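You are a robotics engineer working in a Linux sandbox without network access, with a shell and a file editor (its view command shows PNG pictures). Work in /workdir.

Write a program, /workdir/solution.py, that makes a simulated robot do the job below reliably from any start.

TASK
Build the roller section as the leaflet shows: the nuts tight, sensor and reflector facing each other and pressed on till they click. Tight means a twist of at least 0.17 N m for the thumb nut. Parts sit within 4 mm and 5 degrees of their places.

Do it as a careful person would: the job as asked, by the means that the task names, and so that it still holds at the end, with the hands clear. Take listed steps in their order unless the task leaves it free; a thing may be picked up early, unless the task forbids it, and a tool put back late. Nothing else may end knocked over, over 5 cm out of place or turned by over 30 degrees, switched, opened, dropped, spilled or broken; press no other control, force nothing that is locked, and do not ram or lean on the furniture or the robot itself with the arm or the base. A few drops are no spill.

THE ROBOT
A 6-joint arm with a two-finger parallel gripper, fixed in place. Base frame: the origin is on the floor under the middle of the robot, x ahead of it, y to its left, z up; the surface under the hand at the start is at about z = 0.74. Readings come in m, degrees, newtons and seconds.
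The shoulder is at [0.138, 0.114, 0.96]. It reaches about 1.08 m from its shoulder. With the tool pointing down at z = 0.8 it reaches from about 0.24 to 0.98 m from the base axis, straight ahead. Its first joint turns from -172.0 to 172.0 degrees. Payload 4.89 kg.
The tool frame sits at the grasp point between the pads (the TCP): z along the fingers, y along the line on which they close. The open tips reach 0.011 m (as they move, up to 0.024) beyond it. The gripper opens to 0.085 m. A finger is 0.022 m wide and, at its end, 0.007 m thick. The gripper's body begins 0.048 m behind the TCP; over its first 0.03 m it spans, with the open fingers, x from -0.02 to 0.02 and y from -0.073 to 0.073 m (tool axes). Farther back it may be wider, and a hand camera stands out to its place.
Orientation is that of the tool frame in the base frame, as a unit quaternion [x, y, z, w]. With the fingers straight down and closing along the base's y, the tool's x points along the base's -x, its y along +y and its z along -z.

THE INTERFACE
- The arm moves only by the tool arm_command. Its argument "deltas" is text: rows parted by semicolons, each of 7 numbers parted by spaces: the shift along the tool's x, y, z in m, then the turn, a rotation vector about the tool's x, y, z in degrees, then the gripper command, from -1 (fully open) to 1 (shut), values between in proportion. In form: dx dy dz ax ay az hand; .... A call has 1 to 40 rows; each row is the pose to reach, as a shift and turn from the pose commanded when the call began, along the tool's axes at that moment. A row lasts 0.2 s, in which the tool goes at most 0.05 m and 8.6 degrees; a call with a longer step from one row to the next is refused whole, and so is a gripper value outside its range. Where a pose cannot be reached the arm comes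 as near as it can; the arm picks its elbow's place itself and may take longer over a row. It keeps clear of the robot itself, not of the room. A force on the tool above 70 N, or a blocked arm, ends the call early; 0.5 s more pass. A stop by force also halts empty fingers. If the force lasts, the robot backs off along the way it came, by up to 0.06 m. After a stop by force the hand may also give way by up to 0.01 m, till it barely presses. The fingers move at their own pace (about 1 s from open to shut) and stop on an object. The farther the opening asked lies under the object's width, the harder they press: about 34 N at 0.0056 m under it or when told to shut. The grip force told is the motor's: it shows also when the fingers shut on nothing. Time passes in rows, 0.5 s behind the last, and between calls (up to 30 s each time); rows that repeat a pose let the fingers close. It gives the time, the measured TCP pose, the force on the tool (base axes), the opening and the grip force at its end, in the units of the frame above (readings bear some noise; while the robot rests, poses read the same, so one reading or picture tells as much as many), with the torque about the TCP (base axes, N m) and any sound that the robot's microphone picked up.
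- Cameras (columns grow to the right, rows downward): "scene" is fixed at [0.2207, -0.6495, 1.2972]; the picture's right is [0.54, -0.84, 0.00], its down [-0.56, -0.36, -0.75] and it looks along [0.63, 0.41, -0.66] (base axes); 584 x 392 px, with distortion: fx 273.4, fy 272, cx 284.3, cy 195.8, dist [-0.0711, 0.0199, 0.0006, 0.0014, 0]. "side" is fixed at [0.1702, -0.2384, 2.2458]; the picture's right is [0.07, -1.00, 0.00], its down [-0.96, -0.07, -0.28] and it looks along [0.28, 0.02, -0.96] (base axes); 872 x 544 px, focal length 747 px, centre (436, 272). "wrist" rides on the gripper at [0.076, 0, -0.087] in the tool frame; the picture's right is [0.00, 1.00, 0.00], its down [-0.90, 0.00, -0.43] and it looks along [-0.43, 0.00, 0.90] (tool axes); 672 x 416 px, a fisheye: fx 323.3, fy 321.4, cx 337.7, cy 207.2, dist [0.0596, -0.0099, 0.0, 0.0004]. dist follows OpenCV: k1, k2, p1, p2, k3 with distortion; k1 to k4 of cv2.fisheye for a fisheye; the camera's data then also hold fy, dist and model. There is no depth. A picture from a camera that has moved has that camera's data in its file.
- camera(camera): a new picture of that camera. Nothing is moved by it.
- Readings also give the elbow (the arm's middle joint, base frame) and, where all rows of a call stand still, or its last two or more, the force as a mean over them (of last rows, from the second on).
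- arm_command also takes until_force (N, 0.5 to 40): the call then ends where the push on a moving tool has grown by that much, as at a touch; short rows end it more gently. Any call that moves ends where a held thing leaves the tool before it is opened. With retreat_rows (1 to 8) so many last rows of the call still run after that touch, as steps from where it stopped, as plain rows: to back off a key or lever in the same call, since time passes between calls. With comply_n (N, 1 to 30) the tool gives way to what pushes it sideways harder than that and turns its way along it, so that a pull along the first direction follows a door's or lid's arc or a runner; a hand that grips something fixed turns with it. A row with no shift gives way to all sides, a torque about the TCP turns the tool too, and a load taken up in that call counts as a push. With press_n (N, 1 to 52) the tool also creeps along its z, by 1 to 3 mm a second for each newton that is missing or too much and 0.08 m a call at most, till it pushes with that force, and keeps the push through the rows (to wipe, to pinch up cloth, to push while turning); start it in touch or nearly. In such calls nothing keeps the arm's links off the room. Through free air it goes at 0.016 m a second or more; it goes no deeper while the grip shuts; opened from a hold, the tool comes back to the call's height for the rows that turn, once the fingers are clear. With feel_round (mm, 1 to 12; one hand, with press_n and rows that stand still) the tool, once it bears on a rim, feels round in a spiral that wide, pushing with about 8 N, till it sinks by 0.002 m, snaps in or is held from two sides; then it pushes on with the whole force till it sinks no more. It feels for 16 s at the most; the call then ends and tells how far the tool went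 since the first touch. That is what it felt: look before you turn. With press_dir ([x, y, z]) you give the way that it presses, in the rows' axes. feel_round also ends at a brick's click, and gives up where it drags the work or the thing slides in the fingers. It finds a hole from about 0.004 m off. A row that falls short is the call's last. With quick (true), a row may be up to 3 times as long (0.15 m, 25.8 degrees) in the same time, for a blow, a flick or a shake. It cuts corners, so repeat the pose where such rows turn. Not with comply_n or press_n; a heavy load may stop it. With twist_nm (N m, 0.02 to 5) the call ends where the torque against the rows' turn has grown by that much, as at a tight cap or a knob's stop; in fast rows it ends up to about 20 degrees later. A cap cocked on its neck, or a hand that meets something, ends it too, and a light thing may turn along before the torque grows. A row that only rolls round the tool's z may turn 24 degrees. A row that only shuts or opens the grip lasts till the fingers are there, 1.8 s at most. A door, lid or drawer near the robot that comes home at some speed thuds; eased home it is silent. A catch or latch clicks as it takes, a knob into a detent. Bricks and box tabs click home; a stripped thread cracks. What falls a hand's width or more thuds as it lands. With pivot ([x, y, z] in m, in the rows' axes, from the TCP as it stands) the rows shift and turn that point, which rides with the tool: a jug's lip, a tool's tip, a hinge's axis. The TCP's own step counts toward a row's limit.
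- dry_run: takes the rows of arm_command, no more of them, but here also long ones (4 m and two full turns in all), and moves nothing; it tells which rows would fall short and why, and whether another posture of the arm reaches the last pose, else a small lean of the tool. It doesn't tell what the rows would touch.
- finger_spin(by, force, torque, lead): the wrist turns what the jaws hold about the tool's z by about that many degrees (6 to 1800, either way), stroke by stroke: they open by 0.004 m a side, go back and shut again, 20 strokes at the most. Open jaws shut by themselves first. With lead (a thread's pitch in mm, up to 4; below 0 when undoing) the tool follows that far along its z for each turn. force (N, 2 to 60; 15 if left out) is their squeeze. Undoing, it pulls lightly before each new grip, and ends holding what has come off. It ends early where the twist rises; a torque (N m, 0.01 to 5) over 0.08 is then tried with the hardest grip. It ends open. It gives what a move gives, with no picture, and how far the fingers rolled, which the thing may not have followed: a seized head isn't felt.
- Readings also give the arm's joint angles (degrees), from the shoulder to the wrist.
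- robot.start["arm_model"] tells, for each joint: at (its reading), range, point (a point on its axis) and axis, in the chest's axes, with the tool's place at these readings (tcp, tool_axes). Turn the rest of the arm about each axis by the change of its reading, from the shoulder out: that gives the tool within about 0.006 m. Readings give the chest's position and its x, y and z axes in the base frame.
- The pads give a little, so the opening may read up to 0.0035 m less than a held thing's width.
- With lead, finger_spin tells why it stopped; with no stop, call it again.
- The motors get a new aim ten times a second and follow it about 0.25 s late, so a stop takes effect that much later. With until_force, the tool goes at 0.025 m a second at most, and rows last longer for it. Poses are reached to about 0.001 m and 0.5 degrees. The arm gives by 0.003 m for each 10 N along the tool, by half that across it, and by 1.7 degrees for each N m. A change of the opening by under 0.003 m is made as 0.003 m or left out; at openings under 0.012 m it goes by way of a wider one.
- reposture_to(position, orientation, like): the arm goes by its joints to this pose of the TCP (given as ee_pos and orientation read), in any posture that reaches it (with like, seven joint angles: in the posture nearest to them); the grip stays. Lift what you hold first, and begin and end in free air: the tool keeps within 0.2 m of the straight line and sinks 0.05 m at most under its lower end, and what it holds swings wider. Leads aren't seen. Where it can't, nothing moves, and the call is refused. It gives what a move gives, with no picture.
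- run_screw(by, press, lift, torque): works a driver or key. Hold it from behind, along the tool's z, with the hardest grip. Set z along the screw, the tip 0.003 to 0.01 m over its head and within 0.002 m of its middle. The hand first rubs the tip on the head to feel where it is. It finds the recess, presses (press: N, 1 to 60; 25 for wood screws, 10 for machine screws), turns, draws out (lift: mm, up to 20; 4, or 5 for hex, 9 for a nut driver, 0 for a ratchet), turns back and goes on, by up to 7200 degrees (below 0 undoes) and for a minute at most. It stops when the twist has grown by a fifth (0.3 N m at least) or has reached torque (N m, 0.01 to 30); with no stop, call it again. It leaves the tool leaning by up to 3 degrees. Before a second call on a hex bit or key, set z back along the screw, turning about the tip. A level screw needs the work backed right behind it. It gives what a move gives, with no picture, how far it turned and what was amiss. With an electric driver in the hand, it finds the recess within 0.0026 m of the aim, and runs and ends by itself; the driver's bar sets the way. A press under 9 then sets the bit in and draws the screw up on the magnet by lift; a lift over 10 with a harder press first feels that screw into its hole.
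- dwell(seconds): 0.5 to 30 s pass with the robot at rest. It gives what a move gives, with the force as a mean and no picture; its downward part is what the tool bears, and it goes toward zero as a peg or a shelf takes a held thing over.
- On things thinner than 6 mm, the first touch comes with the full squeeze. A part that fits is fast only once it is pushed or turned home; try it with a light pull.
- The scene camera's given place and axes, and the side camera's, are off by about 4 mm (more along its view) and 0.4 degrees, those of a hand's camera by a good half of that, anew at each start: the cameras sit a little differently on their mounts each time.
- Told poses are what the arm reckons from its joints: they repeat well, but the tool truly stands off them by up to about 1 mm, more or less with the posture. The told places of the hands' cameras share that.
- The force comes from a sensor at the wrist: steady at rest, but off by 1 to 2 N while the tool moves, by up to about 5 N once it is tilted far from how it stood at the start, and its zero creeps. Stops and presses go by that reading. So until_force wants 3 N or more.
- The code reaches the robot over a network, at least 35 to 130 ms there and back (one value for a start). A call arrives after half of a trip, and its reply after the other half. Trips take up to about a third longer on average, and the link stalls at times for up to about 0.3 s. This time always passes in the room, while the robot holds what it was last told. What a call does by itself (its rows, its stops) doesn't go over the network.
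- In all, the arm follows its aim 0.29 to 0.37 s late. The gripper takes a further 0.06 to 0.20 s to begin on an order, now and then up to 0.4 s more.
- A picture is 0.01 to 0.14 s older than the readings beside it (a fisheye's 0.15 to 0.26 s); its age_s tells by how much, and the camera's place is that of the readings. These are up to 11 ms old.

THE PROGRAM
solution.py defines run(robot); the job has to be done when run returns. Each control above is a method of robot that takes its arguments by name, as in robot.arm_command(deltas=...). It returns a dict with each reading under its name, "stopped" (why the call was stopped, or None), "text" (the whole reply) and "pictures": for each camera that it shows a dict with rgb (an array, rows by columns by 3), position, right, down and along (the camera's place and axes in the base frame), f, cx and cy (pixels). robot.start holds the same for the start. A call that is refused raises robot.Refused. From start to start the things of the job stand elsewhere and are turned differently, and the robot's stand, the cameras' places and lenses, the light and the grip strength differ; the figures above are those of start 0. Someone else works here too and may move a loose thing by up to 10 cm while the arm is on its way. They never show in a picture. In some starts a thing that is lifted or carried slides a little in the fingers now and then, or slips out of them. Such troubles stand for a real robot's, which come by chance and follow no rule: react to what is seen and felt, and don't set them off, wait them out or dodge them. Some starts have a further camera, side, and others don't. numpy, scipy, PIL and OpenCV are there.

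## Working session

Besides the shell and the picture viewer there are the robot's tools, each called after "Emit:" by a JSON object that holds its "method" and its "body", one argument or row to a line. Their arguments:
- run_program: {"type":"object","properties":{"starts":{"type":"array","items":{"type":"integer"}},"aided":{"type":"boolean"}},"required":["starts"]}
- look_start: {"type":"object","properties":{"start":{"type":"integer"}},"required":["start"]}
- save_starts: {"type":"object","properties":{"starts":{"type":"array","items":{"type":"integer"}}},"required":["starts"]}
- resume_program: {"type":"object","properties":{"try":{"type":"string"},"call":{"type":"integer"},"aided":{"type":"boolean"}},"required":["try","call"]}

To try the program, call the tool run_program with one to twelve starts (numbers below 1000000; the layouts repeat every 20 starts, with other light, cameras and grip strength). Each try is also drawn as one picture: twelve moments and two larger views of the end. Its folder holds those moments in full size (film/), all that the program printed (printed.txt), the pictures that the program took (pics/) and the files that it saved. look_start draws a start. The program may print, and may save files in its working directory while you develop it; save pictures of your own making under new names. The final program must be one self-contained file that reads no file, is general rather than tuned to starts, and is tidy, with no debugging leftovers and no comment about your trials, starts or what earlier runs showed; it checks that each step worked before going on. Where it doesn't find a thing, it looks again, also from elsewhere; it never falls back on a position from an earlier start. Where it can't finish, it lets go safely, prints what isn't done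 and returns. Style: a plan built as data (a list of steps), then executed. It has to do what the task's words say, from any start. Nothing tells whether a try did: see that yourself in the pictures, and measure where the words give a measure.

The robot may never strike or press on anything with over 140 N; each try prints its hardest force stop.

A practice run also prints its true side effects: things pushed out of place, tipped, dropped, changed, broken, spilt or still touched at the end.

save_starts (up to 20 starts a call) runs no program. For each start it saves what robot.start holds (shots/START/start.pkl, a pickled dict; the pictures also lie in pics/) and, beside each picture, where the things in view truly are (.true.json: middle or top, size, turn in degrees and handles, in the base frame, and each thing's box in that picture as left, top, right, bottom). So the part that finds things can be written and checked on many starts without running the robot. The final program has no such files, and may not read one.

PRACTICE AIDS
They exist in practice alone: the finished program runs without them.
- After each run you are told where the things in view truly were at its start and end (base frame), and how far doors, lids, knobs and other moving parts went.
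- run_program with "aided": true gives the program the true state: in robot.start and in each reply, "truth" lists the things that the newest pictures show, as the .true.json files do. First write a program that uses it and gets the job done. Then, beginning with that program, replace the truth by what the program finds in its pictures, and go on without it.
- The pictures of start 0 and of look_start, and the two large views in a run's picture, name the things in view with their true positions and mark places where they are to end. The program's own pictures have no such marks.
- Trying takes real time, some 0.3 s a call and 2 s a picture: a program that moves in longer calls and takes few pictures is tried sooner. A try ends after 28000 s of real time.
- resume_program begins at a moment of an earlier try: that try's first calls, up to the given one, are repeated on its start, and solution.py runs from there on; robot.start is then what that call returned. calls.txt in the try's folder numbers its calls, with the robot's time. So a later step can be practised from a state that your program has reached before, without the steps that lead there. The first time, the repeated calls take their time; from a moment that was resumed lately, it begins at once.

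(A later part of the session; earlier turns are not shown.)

```bash
cd /workdir && cat src/h_scene.py
```

```text
# ---------------------------------------------------------------- what stands where, and what the hand clears

def block_points(x, y, z, pitch):
    """Points on the surface of a block given by its three ranges (mm)."""
    axes = [np.linspace(low, high, 1 + math.ceil((high - low) / pitch)) for low, high in (x, y, z)]
    points = np.stack(np.meshgrid(*axes), -1).reshape(-1, 3)
    return points[((points == points.min(0)) | (points == points.max(0))).any(1)] * MM


HOVER, LIFT = 0.07, 0.04
LEANS = (0, 15, -15, 30, -30, 45, -45, -53, -60)
BALL = unit(block_points((-1, 1), (-1, 1), (-1, 1), 0.5))
HAND_BODY = np.vstack([block_points((-20, 20), (-63, 63), (-78, -48), 12),
                       block_points((-38, 38), (-48, 48), (-150, -78), 14),
                       block_points((38, 98), (-28, 28), (-120, -70), 12),
                       block_points((-42, 42), (-42, 42), (-240, -150), 22)])


def finger_points(opening):
    tip, inner = tip_reach(opening) / MM, opening / 2 / MM
    finger = np.vstack([block_points((-11, 11), (inner, inner + 7.5), (tip - 14, tip), 5),
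                        block_points((-11, 11), (inner, inner + 10.5), (tip - 24, tip - 16), 6),
                        block_points((-11, 11), (inner, inner + 14), (tip - 36, tip - 26), 7),
                        block_points((-14, 14), (inner, inner + 31), (-70, tip - 36), 10)])
    return np.vstack([finger, finger * (1, -1, 1)])


@dataclass(eq=False)
class Part:
    kind: Kind
    pose: np.ndarray

    @property
    def middle(self):
        return middle_of(self.kind.shape, self.pose)


@dataclass
class Grip:
    """A tool pose at which to shut the fingers on a part, and the part's pose in the tool's axes then."""
    pose: np.ndarray
    held: np.ndarray
    width: float
    opening: float
    roll: float
    cost: float


@dataclass
class Transfer:
    """A grip, and where the part goes with it: to a seat on the frame, or else to a pose on the bench."""
    grip: Grip
    seat: np.ndarray = None
    spot: np.ndarray = None


def grips_on(part, level, leans):
    """Ways to grip a part where it rests, leaning about the line between the pads or rolled across it."""
    for site in part.kind.sites:
        across, point = part.pose[:3, :3] @ site.across, apply(part.pose, np.array(site.point) * MM)
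        slope = math.degrees(math.asin(np.clip(across[2], -1, 1)))
        if abs(slope) > (8 if part.kind.shape is NUT else 35):
            continue
        width = site.width * MM
        opening = width + (0.008 if part.kind.shape is ROLLER else 0.015)
        for side, lean, roll in itertools.product((-1, 1), leans, site.rolls if len(leans) > 1 else (0,)):
            facing = flat(point, heading(across) - 90 * side)
            square = facing @ turn(X, side * slope) @ turn(Y, 180 - lean)
            pose = facing @ turn(X, side * slope * (abs(slope) > 10) + roll) @ turn(Y, 180 - lean)
            corner = 0.011 * abs(pose[2, 0]) + (opening / 2 + 0.007) * abs(pose[2, 1])
            depth = min(site.depth * MM, (point[2] - level - site.floor * MM - corner) / -pose[2, 2])
            back = shift(z=depth - tip_reach(width))
            blind = pose[:3, 0] @ part.pose[:3, :3] @ site.outlook < 0
            cost = site.cost + 0.5 * abs(lean) + 1.5 * abs(roll) + abs(slope) + 40 * blind
            yield Grip(pose @ back, inverse(square @ back) @ part.pose, width, opening, roll, cost)


@dataclass
class Scene:
    kinematics: Kinematics
    level: float = 0.74
    area: np.ndarray = None
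    frame: np.ndarray = None
    fixtures: list = field(default_factory=list)
    loose: list = field(default_factory=list)
    fitted: list = field(default_factory=list)

    def assembly(self):
        """The parts that sit on the frame, as shapes with poses."""
        return [(kind.shape, self.frame @ seat) for kind, seat in self.fitted]

    def obstacles(self, without=None):
        frame = [] if self.frame is None else [(FRAME, self.frame)] + self.assembly()
        return frame + self.fixtures + [(part.kind.shape, part.pose) for part in self.loose if part is not without]

    def touches(self, points, margin, without=None):
        low, high = points.min(0) - margin, points.max(0) + margin
        for shape, pose in self.obstacles(without):
            corners = apply(pose, shape.corners)
            if (corners.max(0) > low).all() and (corners.min(0) < high).all():
                near = points[points[:, 2] < corners[:, 2].max() + margin]
                if shape.holds(apply(inverse(pose), near), margin).any():
                    return True
        return False

    def has_room(self, shape, pose):
        """Whether a thing at that pose would be clear of the other things."""
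        middle = middle_of(shape, pose)
        core = middle + 0.7 * (apply(pose, shape.hull) - middle)
        return not self.touches(np.vstack([core, middle]), -0.0015)

    def admits(self, pose, opening, margin, without=None, load=None):
        """Whether the arm reaches the pose with its fingers and load that far from all things."""
        if not self.kinematics.reaches(pose):
            return False
        wrist = self.kinematics.solve(pose)[1][1:]
        body = np.vstack([apply(pose, HAND_BODY), (wrist[:, None] + 0.06 * BALL).reshape(-1, 3)])
        ends = apply(pose, finger_points(opening) if load is None else np.vstack([finger_points(opening), load]))
        return (body[:, 2].min() > self.level + 0.015 and ends[:, 2].min() > self.level + margin - 0.004
                and not self.touches(ends, margin, without) and not self.touches(body, max(margin, 0.012), without))

    def route(self, start, goal, opening, load=None):
        """Waypoints from one pose in free air to another, no higher than they have to be."""
        inward = unit((self.kinematics.base - (start[:3, 3] + goal[:3, 3]) / 2) * (1, 1, 0))
        lowest = min(start[2, 3], goal[2, 3])
        for margin, height, detour in itertools.product((0.018, 0.008), np.arange(0, 0.32, 0.02), (0, 0.08, 0.16)):
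            ends = [raised(pose, max(0, lowest + height - pose[2, 3])) for pose in (start, goal)]
            line = self.kinematics.line(*ends)
            waypoints = [ends[0], shift(*inward * detour) @ line[len(line) // 2], ends[1]] if detour else ends
            poses = [pose for a, b in zip(waypoints, waypoints[1:]) for pose in self.kinematics.line(a, b, 0.02)]
            risers = self.kinematics.line(start, ends[0], 0.02) + self.kinematics.line(ends[1], goal, 0.02)
            if (all(self.admits(pose, opening, margin, load=load) for pose in poses)
                    and all(self.admits(pose, opening, 0.002, load=load) for pose in risers)):
                return waypoints + [goal]
        return None

    def low_route(self, start, goal, opening, load):
        """A route that keeps the load low over the bench for as long as the way is free."""
        level = self.kinematics.line(start, raised(goal, start[2, 3] - goal[2, 3]), 0.02)
        free = list(itertools.takewhile(lambda pose: self.admits(pose, opening, 0.011, load=load), level))[:-2]
        rest = self.route(free[-1], goal, opening, load) if free else None
        return [free[-1]] + rest if rest else self.route(start, goal, opening, load)

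    def grips(self, part, leans=(0,), rest=None):
        """The grips that can be had on a part, the best first; with rest, those that can set it down so."""
        grips = grips_on(part, self.level, leans)
        if rest is not None:
            grips = [grip for grip in grips if self.clears_bench(part.kind.resting(rest) @ inverse(grip.held), grip)]
        for grip in sorted(grips, key=lambda grip: grip.cost):
            if (self.kinematics.reaches(raised(grip.pose, LIFT)) and self.admits(grip.pose, grip.opening, 0.001)
                    and self.admits(grip.pose @ shift(z=-HOVER), FULL_OPENING, 0.008)):
                grip.cost += 0 if self.admits(grip.pose, grip.opening, 0.0045, part) else 15
                yield grip

    def spinning_grips(self, foot, now):
        """Upright tool poses round a nut whose foot is at that point, the nearest to the present one first."""
        for yaw in sorted(range(-180, 180, 30), key=abs):
            pose = hand_pose(foot + 0.035 * Z, heading(-now[:, 0]) + yaw)
            if self.kinematics.reaches(pose) and self.admits(raised(pose, 0.05), 0.04, 0.008):
                yield pose

    @staticmethod
    def clears_bench(pose, grip):
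        return (pose[2, 2] < -0.49 and apply(pose, HAND_BODY)[:, 2].min() > 0.015
                and apply(pose, finger_points(grip.opening))[:, 2].min() > 0.001)

    def is_free(self, points, margin, without=None):
        """Whether the points are well on the bench and outside the boxes round all things."""
        for shape, pose in self.obstacles(without):
            local = apply(inverse(pose), points)
            if ((local > shape.low.min(0) - margin) & (local < shape.high.max(0) + margin)).all(1).any():
                return False
        return bool(((points[:, :2] > self.area[0] + 0.05) & (points[:, :2] < self.area[1] - 0.05)).all())

    def spots(self, part):
        """Free points of the bench within easy reach, the handiest first."""
        points = plan_grid(*self.area, self.level)[::12, ::12].reshape(-1, 3)
        unhandy = abs(np.linalg.norm((points - self.kinematics.base)[:, :2], axis=1) - 0.62)
        costs = np.linalg.norm(points - part.middle, axis=1) + 1.5 * np.maximum(unhandy - 0.1, 0)
        return (points[i] for i in np.argsort(costs) if unhandy[i] < 0.2 and self.is_free(points[i:i + 1], 0.05, part))

    def to_seat(self, part, seats):
        """The transfer with an upright hand that needs the least turning of the wrist, if there is one."""
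        options = []
        for grip, seat in itertools.product(self.grips(part), seats):
            goal = self.frame @ seat @ inverse(grip.held)
            if goal[2, 2] < -0.9 and self.kinematics.reaches(goal) and self.kinematics.reaches(raised(goal, HOVER)):
                rolls = [self.kinematics.solve(pose)[0][5] for pose in (grip.pose, goal)]
                options.append((grip.cost + 0.02 * (abs(rolls[1]) + abs(rolls[1] - rolls[0])), goal, grip, seat))
        return next((Transfer(grip, seat) for _, goal, grip, seat in sorted(options, key=lambda option: option[0])
                     if self.admits(goal, grip.opening, 0.001, part)), None)

    def to_bench(self, part, grips, rest, useful):
        """A transfer by one of the grips that leaves the part resting that way at a free and useful place."""
        for point in itertools.islice(self.spots(part), 60 if grips else 0):
            spots = [flat(point, yaw) @ part.kind.resting(rest) for yaw in range(0, 360, 20)]
            spots = [spot for spot in spots if self.is_free(apply(spot, part.kind.shape.hull), 0.03, part)]
            options = [(grip, spot, spot @ inverse(grip.held)) for grip in grips for spot in spots]
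            options.sort(key=lambda o: o[0].cost + 0.1 * gap(o[0].pose, o[2])[1] + 100 * (1 + o[2][2, 2]))
            for grip, spot, goal in options:
                if (self.kinematics.reaches(goal, 1.5) and self.kinematics.reaches(raised(goal, HOVER))
                        and self.admits(goal, grip.opening, 0.003, part)
                        and self.admits(goal @ shift(z=-HOVER), grip.opening, 0.008, part)):
                    if self.supposing(part, spot, useful):
                        return Transfer(grip, spot=spot)
        return None

    @staticmethod
    def supposing(part, pose, question):
        """The answer to the question if the part were at that pose."""
        actual, part.pose = part.pose, pose
        answer = question()
        part.pose = actual
        return answer

    def transfer(self, part, seats):
        """The next move on a part's way: to its seat, else upright onto the bench, else to a handier rest."""
        upright = part.kind.rests[0]

        def seating():
            return self.to_seat(part, seats)

        def turning(rest=upright):
            return list(itertools.islice(self.grips(part, LEANS, rest), 8))

        transfer = seating() or self.to_bench(part, turning(), upright, seating)
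        for rest in sorted(part.kind.rests, key=lambda rest: -rest[2, :3] @ part.pose[2, :3]):
            transfer = transfer or self.to_bench(part, turning(rest), rest, lambda: seating() or turning())
        if transfer is None:
            raise Setback('the hand cannot get at the %s' % part.kind.name)
        return transfer
```

```bash
cd /workdir && cat src/i_worker.py
```

```text
# ---------------------------------------------------------------- looking, carrying, picking up

# Where the camera goes to see the whole bench: x, y and the tool's lean.
OVERVIEWS = (((0.62, 0.22, -14), (0.62, -0.08, -14), (0.44, -0.40, -18), (0.60, -0.45, -10), (0.66, -0.42, 10),
              (0.66, -0.08, 8)),
             ((0.70, 0.25, 5), (0.46, 0.15, -20), (0.44, -0.15, -20), (0.42, -0.55, -15), (0.58, -0.52, 10),
              (0.72, -0.25, 5)))
OVERVIEW_HEIGHT = 0.45


def eye_pose(eye, yaw, lean):
    return hand_pose(eye, yaw, lean) @ shift(*-CAMERA)


def around(point, radius):
    return point[:2] + np.array([[-radius], [radius]])


def inside(point, area):
    return bool(((point[:2] >= area[0]) & (point[:2] <= area[1])).all())


class Worker:
    """The arm, its camera and what is known of the bench."""

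    def __init__(self, robot, kit):
        self.robot, self.kit = robot, kit
        self.arm = Arm(robot)
        self.scene = Scene(self.arm.kinematics)
        self.stations = itertools.cycle(OVERVIEWS)
        self.mount, self.bench_colour = np.eye(4), None
        self.rack = self.part = self.grip = self.held = None
        self.slack = FULL_OPENING

    def look(self):
        picture = self.robot.camera(camera='wrist')['pictures']['wrist']
        view = View(picture, self.arm.opening, self.mount, self.bench_colour)
        self.bench_colour = view.bench_colour
        keep_state(self)  # dev
        return view

    def travel(self, goal):
        load = apply(self.held, self.part.kind.shape.hull) if self.part else None
        waypoints = (self.scene.low_route if self.part else self.scene.route)(self.arm.pose, goal, self.arm.opening, load)
        if waypoints is None:
            raise Setback('there is no free way for the hand')
        pace = dict(step=0.025, swing=5.0) if self.part else {}
        if not self.arm.move(*waypoints, **pace):
            raise Setback('the arm was stopped on its way')

    def look_from(self, poses):
        """Views from those of the poses that the arm gets to."""
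        views = []
        for pose in poses:
            if self.scene.admits(pose, FULL_OPENING, 0.02) and self.scene.route(self.arm.pose, pose, FULL_OPENING):
                self.travel(pose)
                views.append(self.look())
        return views

    def overview(self):
        return self.look_from(eye_pose((x, y, self.scene.level + OVERVIEW_HEIGHT), 0.4 * heading((x, y)), lean)
                              for x, y, lean in next(self.stations))

    def look_round(self, point, yaws, height, aside=0.3):
        """Views of a point from several sides, leaning towards the robot where that is too far."""
        poses = []
        for yaw in yaws:
            tries = (flat(point, heading(point)) @ turn(Y, -lean) @ turn(Z, yaw)
                     @ eye_pose((-aside * height, 0, height), 0, 0) for lean in (0, 15, -15, 30, 40))
            poses += itertools.islice((pose for pose in tries if self.scene.admits(pose, FULL_OPENING, 0.02)), 1)
        return self.look_from(poses)

    def search(self, what, finder, views):
        """What the finder makes of these views, or else of new ones from other places, which then replace them."""
        for again in (False, True, True):
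            if again:
                views[:] = self.overview()
            found = finder(views)
            if found:
                return found[0]
        raise Setback('the %s cannot be found' % what)

    def frames_in(self, views):
        sightings = find(THE_FRAME, views, self.scene.area, self.scene.level, 2)
        trace('frames', [(s.pose[:2, 3], s.likeness, s.support) for s in sightings])  # dev
        return [sighting.pose for sighting in sightings if sighting.support > 0.3]

    def survey(self):
        """Finds the frame, calibrates the camera on it, and finds everything else."""
        scene = self.scene
        self.arm.set_opening(FULL_OPENING)
        views = self.overview()
        scene.area = find_bench(views, scene.level)
        scene.frame = self.search('frame', self.frames_in, views)
        leaflet = self.search('leaflet', lambda seen: [s.pose for s in find_leaflet(seen, scene.area, scene.level)
                                                       if s.support > 0.3], views)
        scene.fixtures = [(LEAFLET, leaflet)]
        close = self.look_round(scene.frame[:3, 3], (30, 110, -130, -50), 0.31, 0.16)
        if len(close) < 2:
            raise Setback('the frame cannot be seen from close by')
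        rough = fit(FRAME, scene.frame, close, outline=0.01).pose
        rough = flat((*rough[:2, 3], scene.level), heading(rough[:, 0]))
        mount, scene.frame = calibrate(close + best_views(views, FRAME, rough, 3), rough, self.mount)
        trace('mount', untwist(mount) * 1e3, 'frame', scene.frame[:3, 3], heading(scene.frame[:, 0]), [fit(FRAME, scene.frame, [view], search=0).support for view in close])  # dev
        if min(fit(FRAME, scene.frame, [view], search=0).support for view in close) < 0.4:
            raise Setback('the frame is no longer where it was')
        self.mount = mount
        for view in views:
            view.pose = view.told @ mount
        rack = self.search('rack', lambda seen: [s.pose for s in find_rack(seen, scene.area, scene.level)
                                                 if s.likeness > 0.88], views)
        scene.fixtures.append((RACK, rack))
        self.rack = [rack @ shift(x * MM, 0, RACK_LEVEL * MM) for x in SLOTS]
        brake = max(self.rack, key=lambda seat: likeness(BRAKE_ROLLER, seat, best_views(views, ROLLER, seat)))
        scene.loose = [Part(BRAKE_ROLLER if seat is brake else STEEL_ROLLER, seat) for seat in self.rack]
        for kind in dict.fromkeys(self.kit):
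            if self.missing(kind):
                self.adopt(kind, find(kind, views, scene.area, scene.level, self.missing(kind) + 2, scene.obstacles()))

    def missing(self, kind):
        """How many parts of a kind are neither on the frame nor at a known place."""
        known = [part.kind for part in self.scene.loose] + [fitted for fitted, _ in self.scene.fitted]
        return self.kit.count(kind) - known.count(kind)

    def adopt(self, kind, sightings):
        """Takes the best sightings that have room to be true for the missing parts of a kind."""
        trace('sightings', kind.name, [(middle_of(kind.shape, s.pose), round(s.pose[2, 2], 1), round(s.likeness, 2), round(s.support, 2), round(s.firmness, 2)) for s in ranked(sightings)[:self.missing(kind) + 1]])  # dev
        for seen in ranked(sightings):
            if self.missing(kind) and seen.sure and self.scene.has_room(kind.shape, seen.pose):
                self.scene.loose.append(Part(kind, seen.pose))

    def leads(self, kind, views, area, near, count):
        """Sightings of a kind: on the bench in one area, on other things in another, and in empty slots."""
        scene, things = self.scene, self.scene.obstacles()
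        sightings = find(kind, views, area, scene.level, count, things)
        fallen = find_fallen(kind, views, near, scene.level, count, things)
        sightings += [polish(kind, seen, views, things) for seen in fallen[:1]] + fallen[1:]
        slots = self.rack + [scene.frame @ shift(x * MM, 0, AXLE_LEVEL * MM) for x in SLOTS]
        sightings += [judge(kind, slot, views, things) for slot in slots
                      if kind.shape is ROLLER and inside(slot[:3, 3], area) and scene.has_room(ROLLER, slot)]
        return ranked(seen for seen in sightings if seen.likeness > 0.4 and scene.has_room(kind.shape, seen.pose))

    def take_stock(self, lost_at):
        """Sees what is still where it was, and looks closely at whatever could be a missing part."""
        scene = self.scene
        views = self.look_round(lost_at, (-80, 0, 80), 0.28) + self.overview()
        seen = fit(FRAME, scene.frame, best_views(views, FRAME, scene.frame), hidden_by=scene.assembly())
        trace('frame again', seen.support)  # dev
        if seen.support < 0.4:
            scene.frame = self.search('frame', self.frames_in, views)
        sightings = [(part, judge(part.kind, part.pose, views, scene.obstacles(part))) for part in scene.loose]
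        trace('kept', [(p.kind.name, s.likeness, s.support, s.firmness) for p, s in sightings if not (s.sure and gap(s.pose, p.pose)[0] < 0.004)])  # dev
        scene.loose = [part for part, seen in sightings if seen.sure and gap(seen.pose, part.pose)[0] < 0.004]
        for kind in [kind for kind in dict.fromkeys(self.kit) if self.missing(kind)]:
            visited, count = [], self.missing(kind) + 2
            leads = self.leads(kind, views, scene.area, around(lost_at, 0.25), count)
            trace('leads', kind.name, [(middle_of(kind.shape, s.pose), round(s.pose[2, 2], 1), round(s.likeness, 2), round(s.support, 2), round(s.firmness, 2)) for s in leads[:4]])  # dev
            for point in (middle_of(kind.shape, lead.pose) for lead in leads):
                if self.missing(kind) and len(visited) < count and not any(inside(point, area) for area in visited):
                    visited.append(around(point, 0.02))
                    close = self.look_round(point, (-100, 0, 100), 0.2)
                    self.adopt(kind, self.leads(kind, close + views, visited[-1], visited[-1], 2))

    def locate(self, part):
        """Measures a loose part from close by."""
        view, others = self.look(), self.scene.obstacles(part)
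        seen = judge(part.kind, part.pose, [view], others)
        trace('judged', part.kind.name, (middle_of(part.kind.shape, seen.pose) - part.middle) * 1e3, seen.likeness, seen.support, seen.firmness)  # dev
        if part.kind.shape is not ROLLER:
            found = find(part.kind, [view], around(part.middle, 0.02), self.scene.level, 1, others)
            if found and found[0].merit > seen.merit + 0.1:
                seen = found[0]
                trace('found', (middle_of(part.kind.shape, seen.pose) - part.middle) * 1e3, seen.pose[2, :3], seen.likeness, seen.support)  # dev
        sketch('locate', view, [(part.kind.shape, seen.pose)])  # dev
        if seen.support < 0.35 or seen.likeness < 0.6:
            self.scene.loose.remove(part)
            raise Setback('the %s is no longer where it was' % part.kind.name)
        part.pose = seen.pose

    def approach(self, part, seats):
        """Brings the open hand over a part; gives the next move on the part's way to one of the seats."""
        self.arm.jaws = -1.0
        for _ in range(4):
            transfer, expected = self.scene.transfer(part, seats), part.pose
            self.travel(transfer.grip.pose @ shift(z=-HOVER))
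            self.locate(part)
            distance, angle = gap(expected, part.pose)
            if distance < 0.004 and angle < 4:
                transfer.grip.pose = part.pose @ inverse(expected) @ transfer.grip.pose
                return transfer
        raise Setback('the %s looks different each time' % part.kind.name)

    def straddle(self, part, pose, opening):
        """Lowers the open fingers round a part and sees that it is still there."""
        arm, self.slack = self.arm, opening
        arm.set_opening(opening)
        above = pose @ shift(z=-0.035)
        arm.move(above)
        arm.settle(above, 0.4 * MM, 0.4)
        if not arm.feel(pose[:3, 3] - arm.pose[:3, 3], 8):
            raise Setback('a finger met something beside the %s' % part.kind.name)
        view = self.look()
        others = [thing for thing in self.scene.obstacles() if gap(thing[1], part.pose)[0] > 0.01]
        seen = judge(part.kind, part.pose, [view], others)
        trace('between', part.kind.name, (middle_of(part.kind.shape, seen.pose) - part.middle) * 1e3, gap(seen.pose, part.pose)[1], seen.likeness, seen.support, seen.firmness)  # dev
        sketch('between', view, [(part.kind.shape, seen.pose)])  # dev
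        if seen.likeness < 0.55 or seen.firmness < 0.15 or gap(seen.pose, part.pose)[0] > 0.004:
            raise Setback('the %s has been moved' % part.kind.name)

    def pick(self, part, grip):
        arm = self.arm
        trace('grip', part.kind.name, math.degrees(math.acos(min(1, -grip.pose[2, 2]))), grip.roll, grip.width, grip.pose[:3, 3])  # dev
        self.scene.loose.remove(part)
        self.grip, self.held = grip, grip.held
        self.straddle(part, grip.pose, grip.opening)
        arm.set_opening(0)
        trace('shut', arm.opening)  # dev
        if not -0.0035 < arm.opening - grip.width < (0.009 if grip.roll else 0.003):
            raise Setback('the fingers did not shut squarely on the %s' % part.kind.name)
        self.part, arm.holding = part, grip.width
        if not arm.move(raised(arm.pose, LIFT), step=0.005, until_force=9):
            self.part, arm.holding = None, 0.0
            raise Setback('the %s does not come free' % part.kind.name)

    def measure_held(self, view):
        """Finds how the part sits in the fingers; tells whether that could be made out."""
        shape, pads = self.part.kind.shape, self.arm.pose @ shift(z=tip_reach(self.arm.opening) - 0.008)
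        expected = inverse(pads) @ self.arm.pose @ self.held
        result = still = fit(shape, pads @ expected, [view], HELD_STILL, pads, search=0)
        if still.support < 0.68 or still.firmness < 0.55:
            slides = [shift(x * MM, 0, z * MM) @ turn(Y, tilt) @ expected
                      for x, z, tilt in itertools.product((-6, 0, 6), (-4, 4), (-18, -10, -5, 0, 5, 10, 18))]
            trials = [fit(shape, pads @ slide, [view], HELD_SLID, pads, search=0.004) for slide in slides]

            def worth(trial):
                distance, angle = gap(pads @ expected, trial.pose)
                return trial.support + trial.firmness - 0.1 * (trial is not still) - 8 * distance - 0.01 * angle

            result = max([still] + trials, key=worth)
        trace('held', self.part.kind.name, *[x for r in (still, result) for x in (untwist(inverse(pads) @ r.pose @ inverse(expected)) * 1e3, r.support, r.firmness)], '' if result is still else 'SLID')  # dev
        self.held = inverse(self.arm.pose) @ result.pose
        true_held(self, pads, expected)  # dev
        sketch('held', view, [(shape, result.pose)])  # dev
        return result.support > 0.35

    def measure_frame(self, view, hidden_by=()):
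        """Measures the frame near the hand; tells whether it still stands where it stood."""
        scene = self.scene
        pivot = shift(*self.arm.pose[:2, 3], scene.level + RAIL_TOP * MM)
        result = fit(FRAME, scene.frame, [view], FRAME_PLAY, pivot, [*scene.assembly(), *hidden_by])
        trace('frame', untwist(inverse(pivot) @ result.pose @ inverse(scene.frame) @ pivot) * 1e3, result.support, result.firmness)  # dev
        if result.support > 0.4:
            scene.frame = result.pose
        return result.support > 0.4

    def release(self):
        """Opens the fingers and draws them back."""
        self.part = None
        self.arm.set_opening(self.slack)
        self.arm.move(self.arm.pose @ shift(z=-0.05), step=0.01)

    def put_down(self, spot):
        """Lowers the held part to that pose until it touches, and lets go."""
        part, arm = self.part, self.arm

        def above():
            poses = [raised(spot @ inverse(held), 0.03) for held in (self.held, self.grip.held)]
            return poses[0] if arm.kinematics.reaches(poses[0]) and poses[0][2, 2] < -0.45 else poses[1]

        self.travel(above())
        self.measure_held(self.look())
        arm.move(above(), step=0.01)
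        arm.feel(-0.04 * Z, 4)
        trace('put down', (arm.pose - spot @ inverse(self.held))[:3, 3] * 1e3)  # dev
        self.release()
        part.pose = spot
        self.scene.loose.append(part)

    def fetch(self, kind, seats):
        """Ends with a part of that kind in the hand; gives the seat that it can go on as it is held."""
        parts = [part for part in self.scene.loose if part.kind is kind]
        if not parts:
            raise Setback('there is no %s in sight' % kind.name)
        goal = apply(self.scene.frame, seats[0][:3, 3])
        part = min(parts, key=lambda part: np.linalg.norm(part.middle - goal) - 20 * part.middle[2])
        for _ in range(6):
            transfer = self.approach(part, seats)
            self.pick(part, transfer.grip)
            if transfer.seat is not None:
                return transfer.seat
            self.put_down(transfer.spot)
        raise Setback('the %s cannot be gripped as it has to be' % kind.name)

    def free_hand(self):
        """Puts a held part back where it came from, and lifts the open hand clear of everything."""
        arm = self.arm
        if arm.holding and arm.move(raised(arm.pose, 0.02), step=0.005, until_force=6):
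            self.put_down(self.part.pose)
        elif 0.002 < arm.opening < 0.07:
            self.release()
        self.part = None
        heights = [height for height in (0.02, 0.04, 0.06) if arm.kinematics.reaches(raised(arm.pose, height))]
        arm.move(raised(arm.pose, max(heights, default=0.0)), step=0.02)
        arm.set_opening(FULL_OPENING)
```

```bash
cd /workdir && cat src/j_job.py; echo ------; cat dev/mk dev/drop.py dev/nospin.py dev/log.py dev/core.py dev/t_lead.py dev/st dev/tr
```

```text
# ---------------------------------------------------------------- the job

RETRIES = 6
THREAD = 6          # mm that a nut travels from its thread's start until it is tight
PITCH = 0.8         # mm
TIGHT = 0.25        # N m, with a margin over what counts as tight


@dataclass
class Way:
    """How a kind of part goes onto its seat, in mm and degrees."""
    hover: float        # the height over the seat from which the camera checks part and frame
    entry: float        # the height at which it is lined up, just clear of what takes it
    within: float       # how closely it is lined up
    degrees: float
    takes: object       # what makes it stay once it touches, and tells whether it does
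    yaws: tuple = (0,)  # the turns about the upright under which the part is the same


@dataclass
class Step:
    name: str
    action: object
    kind: Kind
    seat: np.ndarray
    way: Way = None


def rests(arm, part, height):
    """A part that is only laid in has to come nearly all the way down."""
    return height < 6.5 * MM


def catches(arm, part, height):
    """A nut is given a first turn and has to hold against a light pull; if not, it is felt onto its stud."""
    def holds():
        axis = shift(*apply(arm.pose, part[:3, 3]))
        arm.move(axis @ turn(Z, -40) @ inverse(axis) @ arm.pose)
        return not arm.feel(0.004 * Z, 5)

    if holds():
        return True
    arm.send([arm.pose] * 2, press_n=8, feel_round=4)
    arm.send([arm.pose] * 4, press_n=1)
    return holds()


def clicks(arm, part, height):
    """A post is pressed on until it clicks; if it doesn't, it is felt onto its peg and pressed harder."""
    arm.sounds = ''
    for rows, options in ((12, dict(press_n=22)), (2, dict(press_n=26, feel_round=3)), (12, dict(press_n=32))):
        if 'snap' not in arm.sounds:
            arm.send([arm.pose] * rows, **options)
    trace('pressed', arm.force, arm.sounds)  # dev
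    arm.send([arm.pose] * 8, press_n=2)
    return 'snap' in arm.sounds


def sits(worker, kind, seat, views):
    """The sighting of a part on that seat of the frame, if the views show it there."""
    scene = worker.scene
    place = scene.frame @ seat
    others = [thing for thing in scene.obstacles() if thing[0] is FRAME or gap(thing[1], place)[0] > 0.01]
    seen = judge(kind, place, views, others, spread=ON_SEAT)
    trace('seated', kind.name, untwist(inverse(place) @ seen.pose) * 1e3, seen.likeness, seen.support, seen.firmness)  # dev
    sketch('seated', best_views(views, kind.shape, place)[0], [(kind.shape, seen.pose)])  # dev
    distance, angle = gap(place, seen.pose)
    if seen.support > 0.4 and seen.firmness > 0.25 and seen.likeness > 0.55 and distance < 3 * MM and angle < 3:
        return seen
    return None


def confirm(worker, kind, seat):
    """Sees whether a part sits on its seat: from where the hand is, or else from other sides."""
    scene = worker.scene
    view = worker.look()
    worker.measure_frame(view, [(kind.shape, scene.frame @ seat)])
    if not sits(worker, kind, seat, [view]):
        worker.free_hand()
        views = worker.look_round(apply(scene.frame, seat[:3, 3]), (-80, 0, 80), 0.21)
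        if not sits(worker, kind, seat, views + [view]):
            return False
    scene.fitted = [entry for entry in scene.fitted if gap(entry[1], seat)[0] > 0.01] + [(kind, seat)]
    return True


def place(worker, step):
    """Fetches a part, lowers it onto its seat until it stays there, lets go and checks it."""
    arm, scene, way = worker.arm, worker.scene, step.way
    seat = worker.fetch(step.kind, [step.seat @ turn(Z, yaw) for yaw in way.yaws])
    for _ in range(3):
        worker.travel(raised(scene.frame @ seat @ inverse(worker.held), way.hover * MM))
        view = worker.look()
        if not worker.measure_held(view):
            raise Setback('the %s cannot be made out in the fingers' % step.kind.name)
        if not worker.measure_frame(view, [(step.kind.shape, arm.pose @ worker.held)]):
            raise Setback('the frame is no longer where it was')
        home = scene.frame @ seat @ inverse(worker.held)
        entry = raised(home, way.entry * MM)
        if not (arm.kinematics.reaches(home, 0.5) and scene.admits(entry, arm.opening, 0.0)):
            raise Setback('the %s has slid too far in the fingers' % step.kind.name)
        arm.move(entry, step=0.01)
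        arm.settle(entry, way.within * MM, way.degrees, worker.held[:3, 3])
        arm.feel(-(way.entry + 4) * MM * Z, 5)
        trace('touch', step.kind.name, (arm.pose - home)[:3, 3] * 1e3)  # dev
        if way.takes(arm, worker.held, arm.pose[2, 3] - home[2, 3]) or not arm.feel(way.entry * MM * Z, 7):
            break
        trace('NOT TAKEN')  # dev
    else:
        raise Setback('the %s does not go onto its seat' % step.kind.name)
    worker.release()
    if not confirm(worker, step.kind, step.seat):
        raise Setback('the %s does not sit in its place' % step.kind.name)


def tighten(worker, step):
    """Grips a nut that is on its stud and spins it down until the twist rises."""
    arm, scene = worker.arm, worker.scene
    tool = next(scene.spinning_grips(apply(scene.frame, step.seat[:3, 3]), arm.pose), None)
    if tool is None:
        raise Setback('the hand cannot get at the nut')
    worker.travel(raised(tool, 0.04))
    view = worker.look()
    worker.measure_frame(view)
    seen = ranked(judge(THUMB_NUT, scene.frame @ raised(step.seat, share * THREAD * MM), [view], spread=ON_STUD)
                  for share in (1, 0.5, 0))[0]
    trace('on stud', (seen.pose - scene.frame @ step.seat)[:3, 3] * 1e3, seen.likeness, seen.support)  # dev
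    tool[:3, 3] = seen.pose[:3, 3] + (tip_reach(0.025) + 3.5 * MM) * Z
    worker.straddle(Part(THUMB_NUT, seen.pose), tool, 0.04)
    for _ in range(4):
        reply = arm.take(worker.robot.finger_spin(by=1800, force=15, torque=TIGHT, lead=PITCH))
        trace('rolled', reply['fingers rolled'])  # dev
        if 'twist' in reply['text']:
            break
    worker.release()
    if 'twist' not in reply['text'] or not confirm(worker, THUMB_NUT, step.seat):
        raise Setback('the nut is not tight yet')


def make_plan():
    rolling = Way(hover=30, entry=17, within=0.5, degrees=0.25, takes=rests, yaws=(0, 180))
    guiding = Way(hover=30, entry=19, within=0.3, degrees=0.1, takes=rests)
    threading = Way(hover=34, entry=7, within=0.3, degrees=1, takes=catches, yaws=tuple(range(0, 360, 30)))
    pressing = Way(hover=45, entry=17, within=0.3, degrees=0.3, takes=clicks)

    def at(x, y, z):
        return shift(x * MM, y * MM, z * MM)

    plan = [Step('brake roller', place, BRAKE_ROLLER, at(BRAKE_SLOT, 0, AXLE_LEVEL), rolling)]
    for n, x in enumerate([x for x in SLOTS if x != BRAKE_SLOT], 1):
        plan.append(Step('steel roller %d' % n, place, STEEL_ROLLER, at(x, 0, AXLE_LEVEL), rolling))
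    for n, yaw in enumerate((0, 180), 1):
        plan.append(Step('side guide %d' % n, place, SIDE_GUIDE, turn(Z, yaw) @ at(0, 93, RAIL_TOP), guiding))
    for n, (x, y) in enumerate(STUDS, 1):
        plan.append(Step('thumb nut %d' % n, place, THUMB_NUT, at(x, y, RAIL_TOP + FLANGE + THREAD), threading))
        plan.append(Step('tightening nut %d' % n, tighten, THUMB_NUT, at(x, y, RAIL_TOP + FLANGE)))
    plan.append(Step('sensor', place, BEAM_SENSOR, at(0, PEG_Y, BAR_TOP), pressing))
    plan.append(Step('reflector', place, THE_REFLECTOR, at(0, -PEG_Y, BAR_TOP), pressing))
    return plan


def mend(worker, step):
    """Takes a step up again after a setback, unless its part has come to sit in its place after all."""
    lost_at = np.r_[worker.arm.pose[:2, 3], worker.scene.level]
    worker.free_hand()
    at_seat = np.linalg.norm((lost_at - apply(worker.scene.frame, step.seat[:3, 3]))[:2]) < 0.1
    if not (step.action is place and at_seat and worker.missing(step.kind) and confirm(worker, step.kind, step.seat)):
        worker.take_stock(lost_at)
        step.action(worker, step)


def persist(worker, name, first, again=None):
    """Does a thing, and after each setback tries again; tells whether it got done."""
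    for action in [first] + [again or first] * RETRIES:
        trace('STEP', name)  # dev
        try:
            action()
            return True
        except (Setback, worker.robot.Refused) as setback:
            trace('SETBACK', setback)  # dev
            print('%s: %s' % (name, setback))
    return False


def carry_out(worker, step):
    return persist(worker, step.name, lambda: step.action(worker, step), lambda: mend(worker, step))


def run(robot):
    plan = make_plan()
    worker = Worker(robot, [step.kind for step in plan if step.action is place])
    if persist(worker, 'survey', worker.survey):
        while plan and carry_out(worker, plan[0]):
            plan.pop(0)
    persist(worker, 'clearing the hand', worker.free_hand)
    print('Not done: ' + ', '.join(step.name for step in plan) if plan else 'The roller section is built.')
------
#!/bin/bash
cd /workdir; cat src/*.py dev/log.py "$@" > solution.py; python3 -m py_compile solution.py
def tighten(worker, step):
    pass
RETRIES = 4
_travel = Worker.travel
_D = {'todo': None}
def _drop_travel(self, goal):
    if _D['todo'] is None:
        rng = _D['rng'] = np.random.default_rng(int(abs(self.scene.kinematics.base[:2]).sum() * 1e6) + SEED)
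        _D['todo'] = {'brake roller': [0] if rng.random() < .4 else [], 'steel roller': sorted(rng.choice(5, 2, replace=False)), 'side guide': [int(rng.integers(2))], 'thumb nut': sorted(rng.choice(5, 2, replace=False)), 'sensor': [int(rng.integers(2))], 'reflector': [int(rng.integers(2))]}
        _D['n'] = dict.fromkeys(_D['todo'], 0); _D['last'] = None
    if self.part and self.grip is not _D['last']:
        _D['last'] = self.grip; name = self.part.kind.name; k = _D['n'][name]; _D['n'][name] += 1
        if k in _D['todo'][name]:
            wp = self.scene.low_route(self.arm.pose, goal, self.arm.opening, apply(self.held, self.part.kind.shape.hull))
            poses = self.arm.path(wp, step=0.025, swing=5.0); n = min(len(poses), int(_D['rng'].integers(1, 8)))
            poses = poses[:n + 2]; o = self.arm.pose
            g = 1 - 2 * (self.arm.opening + 0.012) / FULL_OPENING
            rows = '; '.join(' '.join('%.5f' % v for v in (*s[:3], *np.degrees(s[3:]), 1 if i < n - 1 else g)) for i, s in enumerate(untwist(inverse(o) @ p) for p in poses))
            self.arm.holding = 0.0
            try: self.arm.take(self.robot.arm_command(deltas=rows))
            except Setback: pass
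            self.arm.set_opening(0)
            trace('DROPPED', name, self.arm.pose[:3, 3], self.arm.opening)
            raise Setback('DROPPED ' + name)
    _travel(self, goal)
Worker.travel = _drop_travel
_carry = carry_out
def carry_out(worker, step):
    if not _carry(worker, step): print('GAVE UP', step.name); worker.free_hand()
    return True
SEED = 2
def tighten(worker, step):
    pass
RETRIES = 3


import pickle as _pickle
np.set_printoptions(precision=4, suppress=True, linewidth=220)
_T = {'f': None, 'n': 0}
def _fmt(x):
    if isinstance(x, (list, tuple)): return "(" + " ".join(_fmt(y) for y in x) + ")"
    if isinstance(x, np.ndarray): return "[" + " ".join("%.4g" % round(y, 4 if abs(x).max() < 1.5 else 2) for y in x.ravel()) + "]"
    return "%.3g" % x if isinstance(x, (float, np.floating)) and abs(x) < 100 else str(x)
def trace(*a):
    if _T['f'] is None: _T['f'] = open('trace.txt', 'w', buffering=1)
    print('%3d' % _T['n'], *[_fmt(x) for x in a], file=_T['f'])
def sketch(name, view, items):
    sc = 2
    im = cv2.resize((255 * (view.rgb[:, :, ::-1] / 255.) ** 0.8).astype(np.uint8), None, fx=sc, fy=sc, interpolation=cv2.INTER_CUBIC)
    for k, (shape, pose) in enumerate(items):
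        _, uv, _ = visible_edges(view, shape, pose, items[k + 1:])
        for u, v in uv:
            cv2.circle(im, (int(round(((u + .5) * sc - .5) * 16)), int(round(((v + .5) * sc - .5) * 16))), 12, (0, 255, 0) if k == 0 else (255, 0, 255), -1, cv2.LINE_AA, 4)
    cv2.imwrite('sk_%03d_%s.jpg' % (_T['n'], name), im)
_STATES = {}
def keep_state(w):
    sc = w.scene
    _STATES[_T['n']] = dict(k=len(_STATES), opening=w.arm.opening, tool=w.arm.pose, mount=w.mount, colour=w.bench_colour, frame=sc.frame, area=sc.area,
        held=w.held, origin=w.part and w.part.pose, part=w.part and w.part.kind.name, loose=[(p.kind.name, p.pose) for p in sc.loose], fitted=[(k.name, s) for k, s in sc.fitted], fixtures=[p for _, p in sc.fixtures])
def true_held(w, pads, expected):
    if w.robot.truth:
        c = middle_of(w.part.kind.shape, pads @ expected)
        t = min(w.robot.truth, key=lambda t: np.linalg.norm(np.array(t['centre']) - c))
        trace('   true', t['name'], (np.array(t['centre']) - c) @ pads[:3, :3] * 1e3, 'tilt', t['tilt'], 'mine', (middle_of(w.part.kind.shape, w.arm.pose @ w.held) - c) @ pads[:3, :3] * 1e3)
class Logged:
    def __init__(self, robot):
        self._r = robot; self.start = robot.start; self.Refused = robot.Refused; self.log = []; self.truth = robot.start.get('truth')
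    def __getattr__(self, name):
        f = getattr(self._r, name)
        def call(**kw):
            r = f(**kw); _T['n'] += 1
            self.log.append((_T['n'], name, kw, {k: v for k, v in r.items() if k != 'pictures'}))
            if r.get('truth'): self.truth = r['truth']
            extra = [l for l in r['text'].split('\n') if l and l.split(':')[0] not in ('time_s','ee_pos','orientation','contact_force','mean force','ft_torque','opening','grasp_force','joint angles','elbow','chest position','chest axes',"joints allow a turn about the tool's z of",'taken')]
            opts = {k: v for k, v in kw.items() if k != 'deltas'}
            if name != 'camera' and (extra or opts):
                trace('   >', name.replace('arm_command', ''), opts, 't', r.get('time_s'), str(r.get('ee_pos')), 'F', r.get('contact_force'), 'T', r.get('ft_torque'), 'o', r.get('opening'), [e.replace(': the force on the tool changed by as much as was asked; the commanded pose now lies on the row\'s line, as far along as the tool got', ' (touch)') for e in extra])
            return r
        return call
    def save(self):
        _pickle.dump({k: v for k, v in self.start.items() if k != 'pictures'}, open('start.pkl', 'wb'))
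        _pickle.dump(self.log, open('log.pkl', 'wb')); _pickle.dump(_STATES, open('states.pkl', 'wb'))

_run = run
def run(robot):
    robot = Logged(robot)
    try:
        _run(robot)
    finally:
        robot.save()
import glob,sys
sys.path.insert(0,'/workdir/dev')
exec(compile(''.join(open(f).read() for f in sorted(glob.glob('/workdir/src/*.py'))),'solution','exec'))
from tools import load,pics,stack
np.set_printoptions(precision=4,suppress=True,linewidth=200)
def draw(view,items,sc=2,crop=None,reach=None,gamma=0.8):
    im=cv2.resize((255*(view.rgb[:,:,::-1]/255.)**gamma).astype(np.uint8),None,fx=sc,fy=sc,interpolation=cv2.INTER_CUBIC)
    for shape,pose in items:
        p,t=shape.edges(apply(inverse(pose),view.eye)); uv=view.project(apply(pose,p)); ok=view.shows(uv)
        for (u,v),o in zip(uv,ok):
            cv2.circle(im,(int(round(((u+.5)*sc-.5)*16)),int(round(((v+.5)*sc-.5)*16))),14,(0,255,0) if o else (0,0,255),-1,cv2.LINE_AA,4)
    if crop is not None:
        if isinstance(crop,int):
            c=view.project(apply(items[0][1],items[0][0].corners.mean(0))); c=np.clip(c,crop,np.array([672,416])-crop).astype(int); crop=(c[0]-crop,c[1]-crop,c[0]+crop,c[1]+crop)
        im=im[crop[1]*sc:crop[3]*sc,crop[0]*sc:crop[2]*sc]
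    return im
import json,pickle
def truth(start):
    T={}
    for c in ['side','scene','wrist']:
        for t in json.load(open(f'/workdir/shots/{start%20}/pics/000_{c}.true.json'))['things']: T[(t['name'],tuple(t['centre']))]=t
    out=[]
    for (n,c),t in T.items():
        if n=='roller frame': out.append((n,FRAME,flat((c[0],c[1],0.74),t['yaw'])))
        elif n.endswith('roller'): out.append((n,ROLLER,flat(c,t['yaw'])))
        elif n=='side guide': out.append((n,GUIDE,flat((c[0],c[1],0.74),t['yaw'])))
        elif n=='thumb nut': out.append((n,NUT,flat((c[0],c[1],0.74))))
        elif n=='beam sensor': out.append((n,SENSOR,flat(c,t['yaw'])@turn(X,90)@shift(z=-.045)))
        elif n=='reflector': out.append((n,REFLECTOR,flat(c,t['yaw'])@turn(X,96)@shift(z=-.046)))
    return out
def maskpic(v):
    im=np.zeros_like(v.rgb)
    for k,c in [('solid',(70,70,70)),('grey',(160,160,160)),('dark',(255,0,255)),('blue',(255,80,0)),('green',(0,200,0)),('yellow',(0,220,220)),('red',(0,0,255))]:
        im[v.colours[k]]=c
    im[~v.clear]//=3
    return im
def trace(*a): print(*a)
def sketch(*a): pass
def true_held(*a): pass
def keep_state(w): pass
KINDS={k.name:k for k in list(globals().values()) if isinstance(k,Kind)}
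def rundir(run): return (glob.glob(f'/workdir/runs/{run}') or sorted(glob.glob(f'/workdir/runs/{run}*')))[-1]
def states(run): return pickle.load(open(rundir(run)+'/states.pkl','rb'))
def moment(run,n,mount=None):
    S=states(run); s=S[n]; f=sorted(glob.glob(rundir(run)+'/pics/*wrist.png'))[1+s['k']]
    v=View(load(f),s['opening'],s['mount'] if mount is None else mount,s['colour'])
    sc=Scene(None); sc.frame=s['frame']; sc.area=s['area']; sc.loose=[Part(KINDS[k],p) for k,p in s['loose']]; sc.fitted=[(KINDS[k],p) for k,p in s['fitted']]; sc.fixtures=list(zip((LEAFLET,RACK),s['fixtures']))
    return v,sc,s
def vdict(v):
    return dict(rgb=v.rgb,position=v.eye,right=v.pose[:3,0],down=v.pose[:3,1],along=v.pose[:3,2],dist=v.lens,f=v.focal[0],fy=v.focal[1],cx=v.centre[0],cy=v.centre[1])
import re,os
def remount(run):
    f=rundir(run)+'/mount2.pkl'
    if not os.path.exists(f):
        S=states(run); ns=sorted(S); tr=open(rundir(run)+'/trace.txt').read()
        nm=int(re.search(r'(?m)^ *(\d+) mount',tr)[1]); after=S[[n for n in ns if n>nm][0]]
        vs=[moment(run,n,after['mount'])[0] for n in ns if n<=nm]; p=after['frame']; p=flat((*p[:2,3],.74),heading(p[:,0]))
        m,p=calibrate(vs[-4:]+best_views(vs[:-4],FRAME,p,3),p,after['mount']); m,p=calibrate(vs[-4:]+best_views(vs[:-4],FRAME,p,3),p,m)
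        print(run,untwist(m)*1e3,p[:3,3]); pickle.dump(m,open(f,'wb'))
    return pickle.load(open(f,'rb'))
def calls(run,pat): return [int(x) for x in re.findall(r'(?m)^ *(\d+) '+pat,open(rundir(run)+'/trace.txt').read())]
from core import *
import time
def worker_at(run,n0,n1):
    S=states(run); ns=[n for n in sorted(S) if n0<n<=n1]; vs=[moment(run,n)[0] for n in ns]; _,sc,s=moment(run,ns[0])
    w=Worker.__new__(Worker); w.scene=sc; w.rack=[s['fixtures'][1]@shift(x*MM,0,RACK_LEVEL*MM) for x in SLOTS]
    return w,vs,s
def show(kind,L): return ' | '.join('%s %.1f l%.2f s%.2f f%.2f'%(middle_of(kind.shape,s.pose),s.pose[2,2],s.likeness,s.support,s.firmness) for s in L[:4])
if __name__=='__main__':
  for a in sys.argv[1:]:
    run,n0,n1,k=a.split(':'); kind=[v for n,v in KINDS.items() if n.startswith(k)][0]
    w,vs,s=worker_at(run,int(n0),int(n1)); t0=time.time()
    L=w.leads(kind,vs,w.scene.area,around(s['tool'][:3,3],.25),3); print(a,len(vs),'%.0fs'%(time.time()-t0),show(kind,L))
#!/usr/bin/env python3
import sys,glob,re,collections,numpy as np
np.set_printoptions(precision=2,suppress=True,linewidth=200)
D=collections.defaultdict(list)
for pre in sys.argv[1:]:
  for f in sorted(glob.glob('/workdir/runs/%s*/trace.txt'%pre)):
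    for l in open(f):
        m=re.match(r' *(\d+) (judged|between|held|touch|seated|frame|mount|rolled) (brake roller|steel roller|side guide|thumb nut|sensor|reflector)? ?(\[.*|[-\d].*)',l)
        if m:
            v=[float(x) for x in re.findall(r'-?\d+\.?\d*(?:e-?\d+)?',m[4])]
            D[m[2],(m[3] or '').replace('brake ','').replace('steel ','')].append((v,f.split('/')[-2],m[1]))
for k in sorted(D):
    n=collections.Counter(len(v[0]) for v in D[k]).most_common(1)[0][0]; A=np.array([v[0] for v in D[k] if len(v[0])==n])
    if k[0]=='held': A=A[:,[0,1,2,4,6,7,14,15]]
    if k[0]=='mount': A=A[:,-2:]
    print('%-7s %-10s %3d'%(*k,len(A)),' '.join('%.2g/%.2g/%.2g'%tuple(np.percentile(c,[0,50,100])) for c in A.T))
#!/bin/bash
# tr RUN [from-pattern]
for d in /workdir/runs/$1*; do echo "== $d"; sed -n "/${2:-STEP}/,\$p" $d/trace.txt | cut -c1-${3:-230}; done
```

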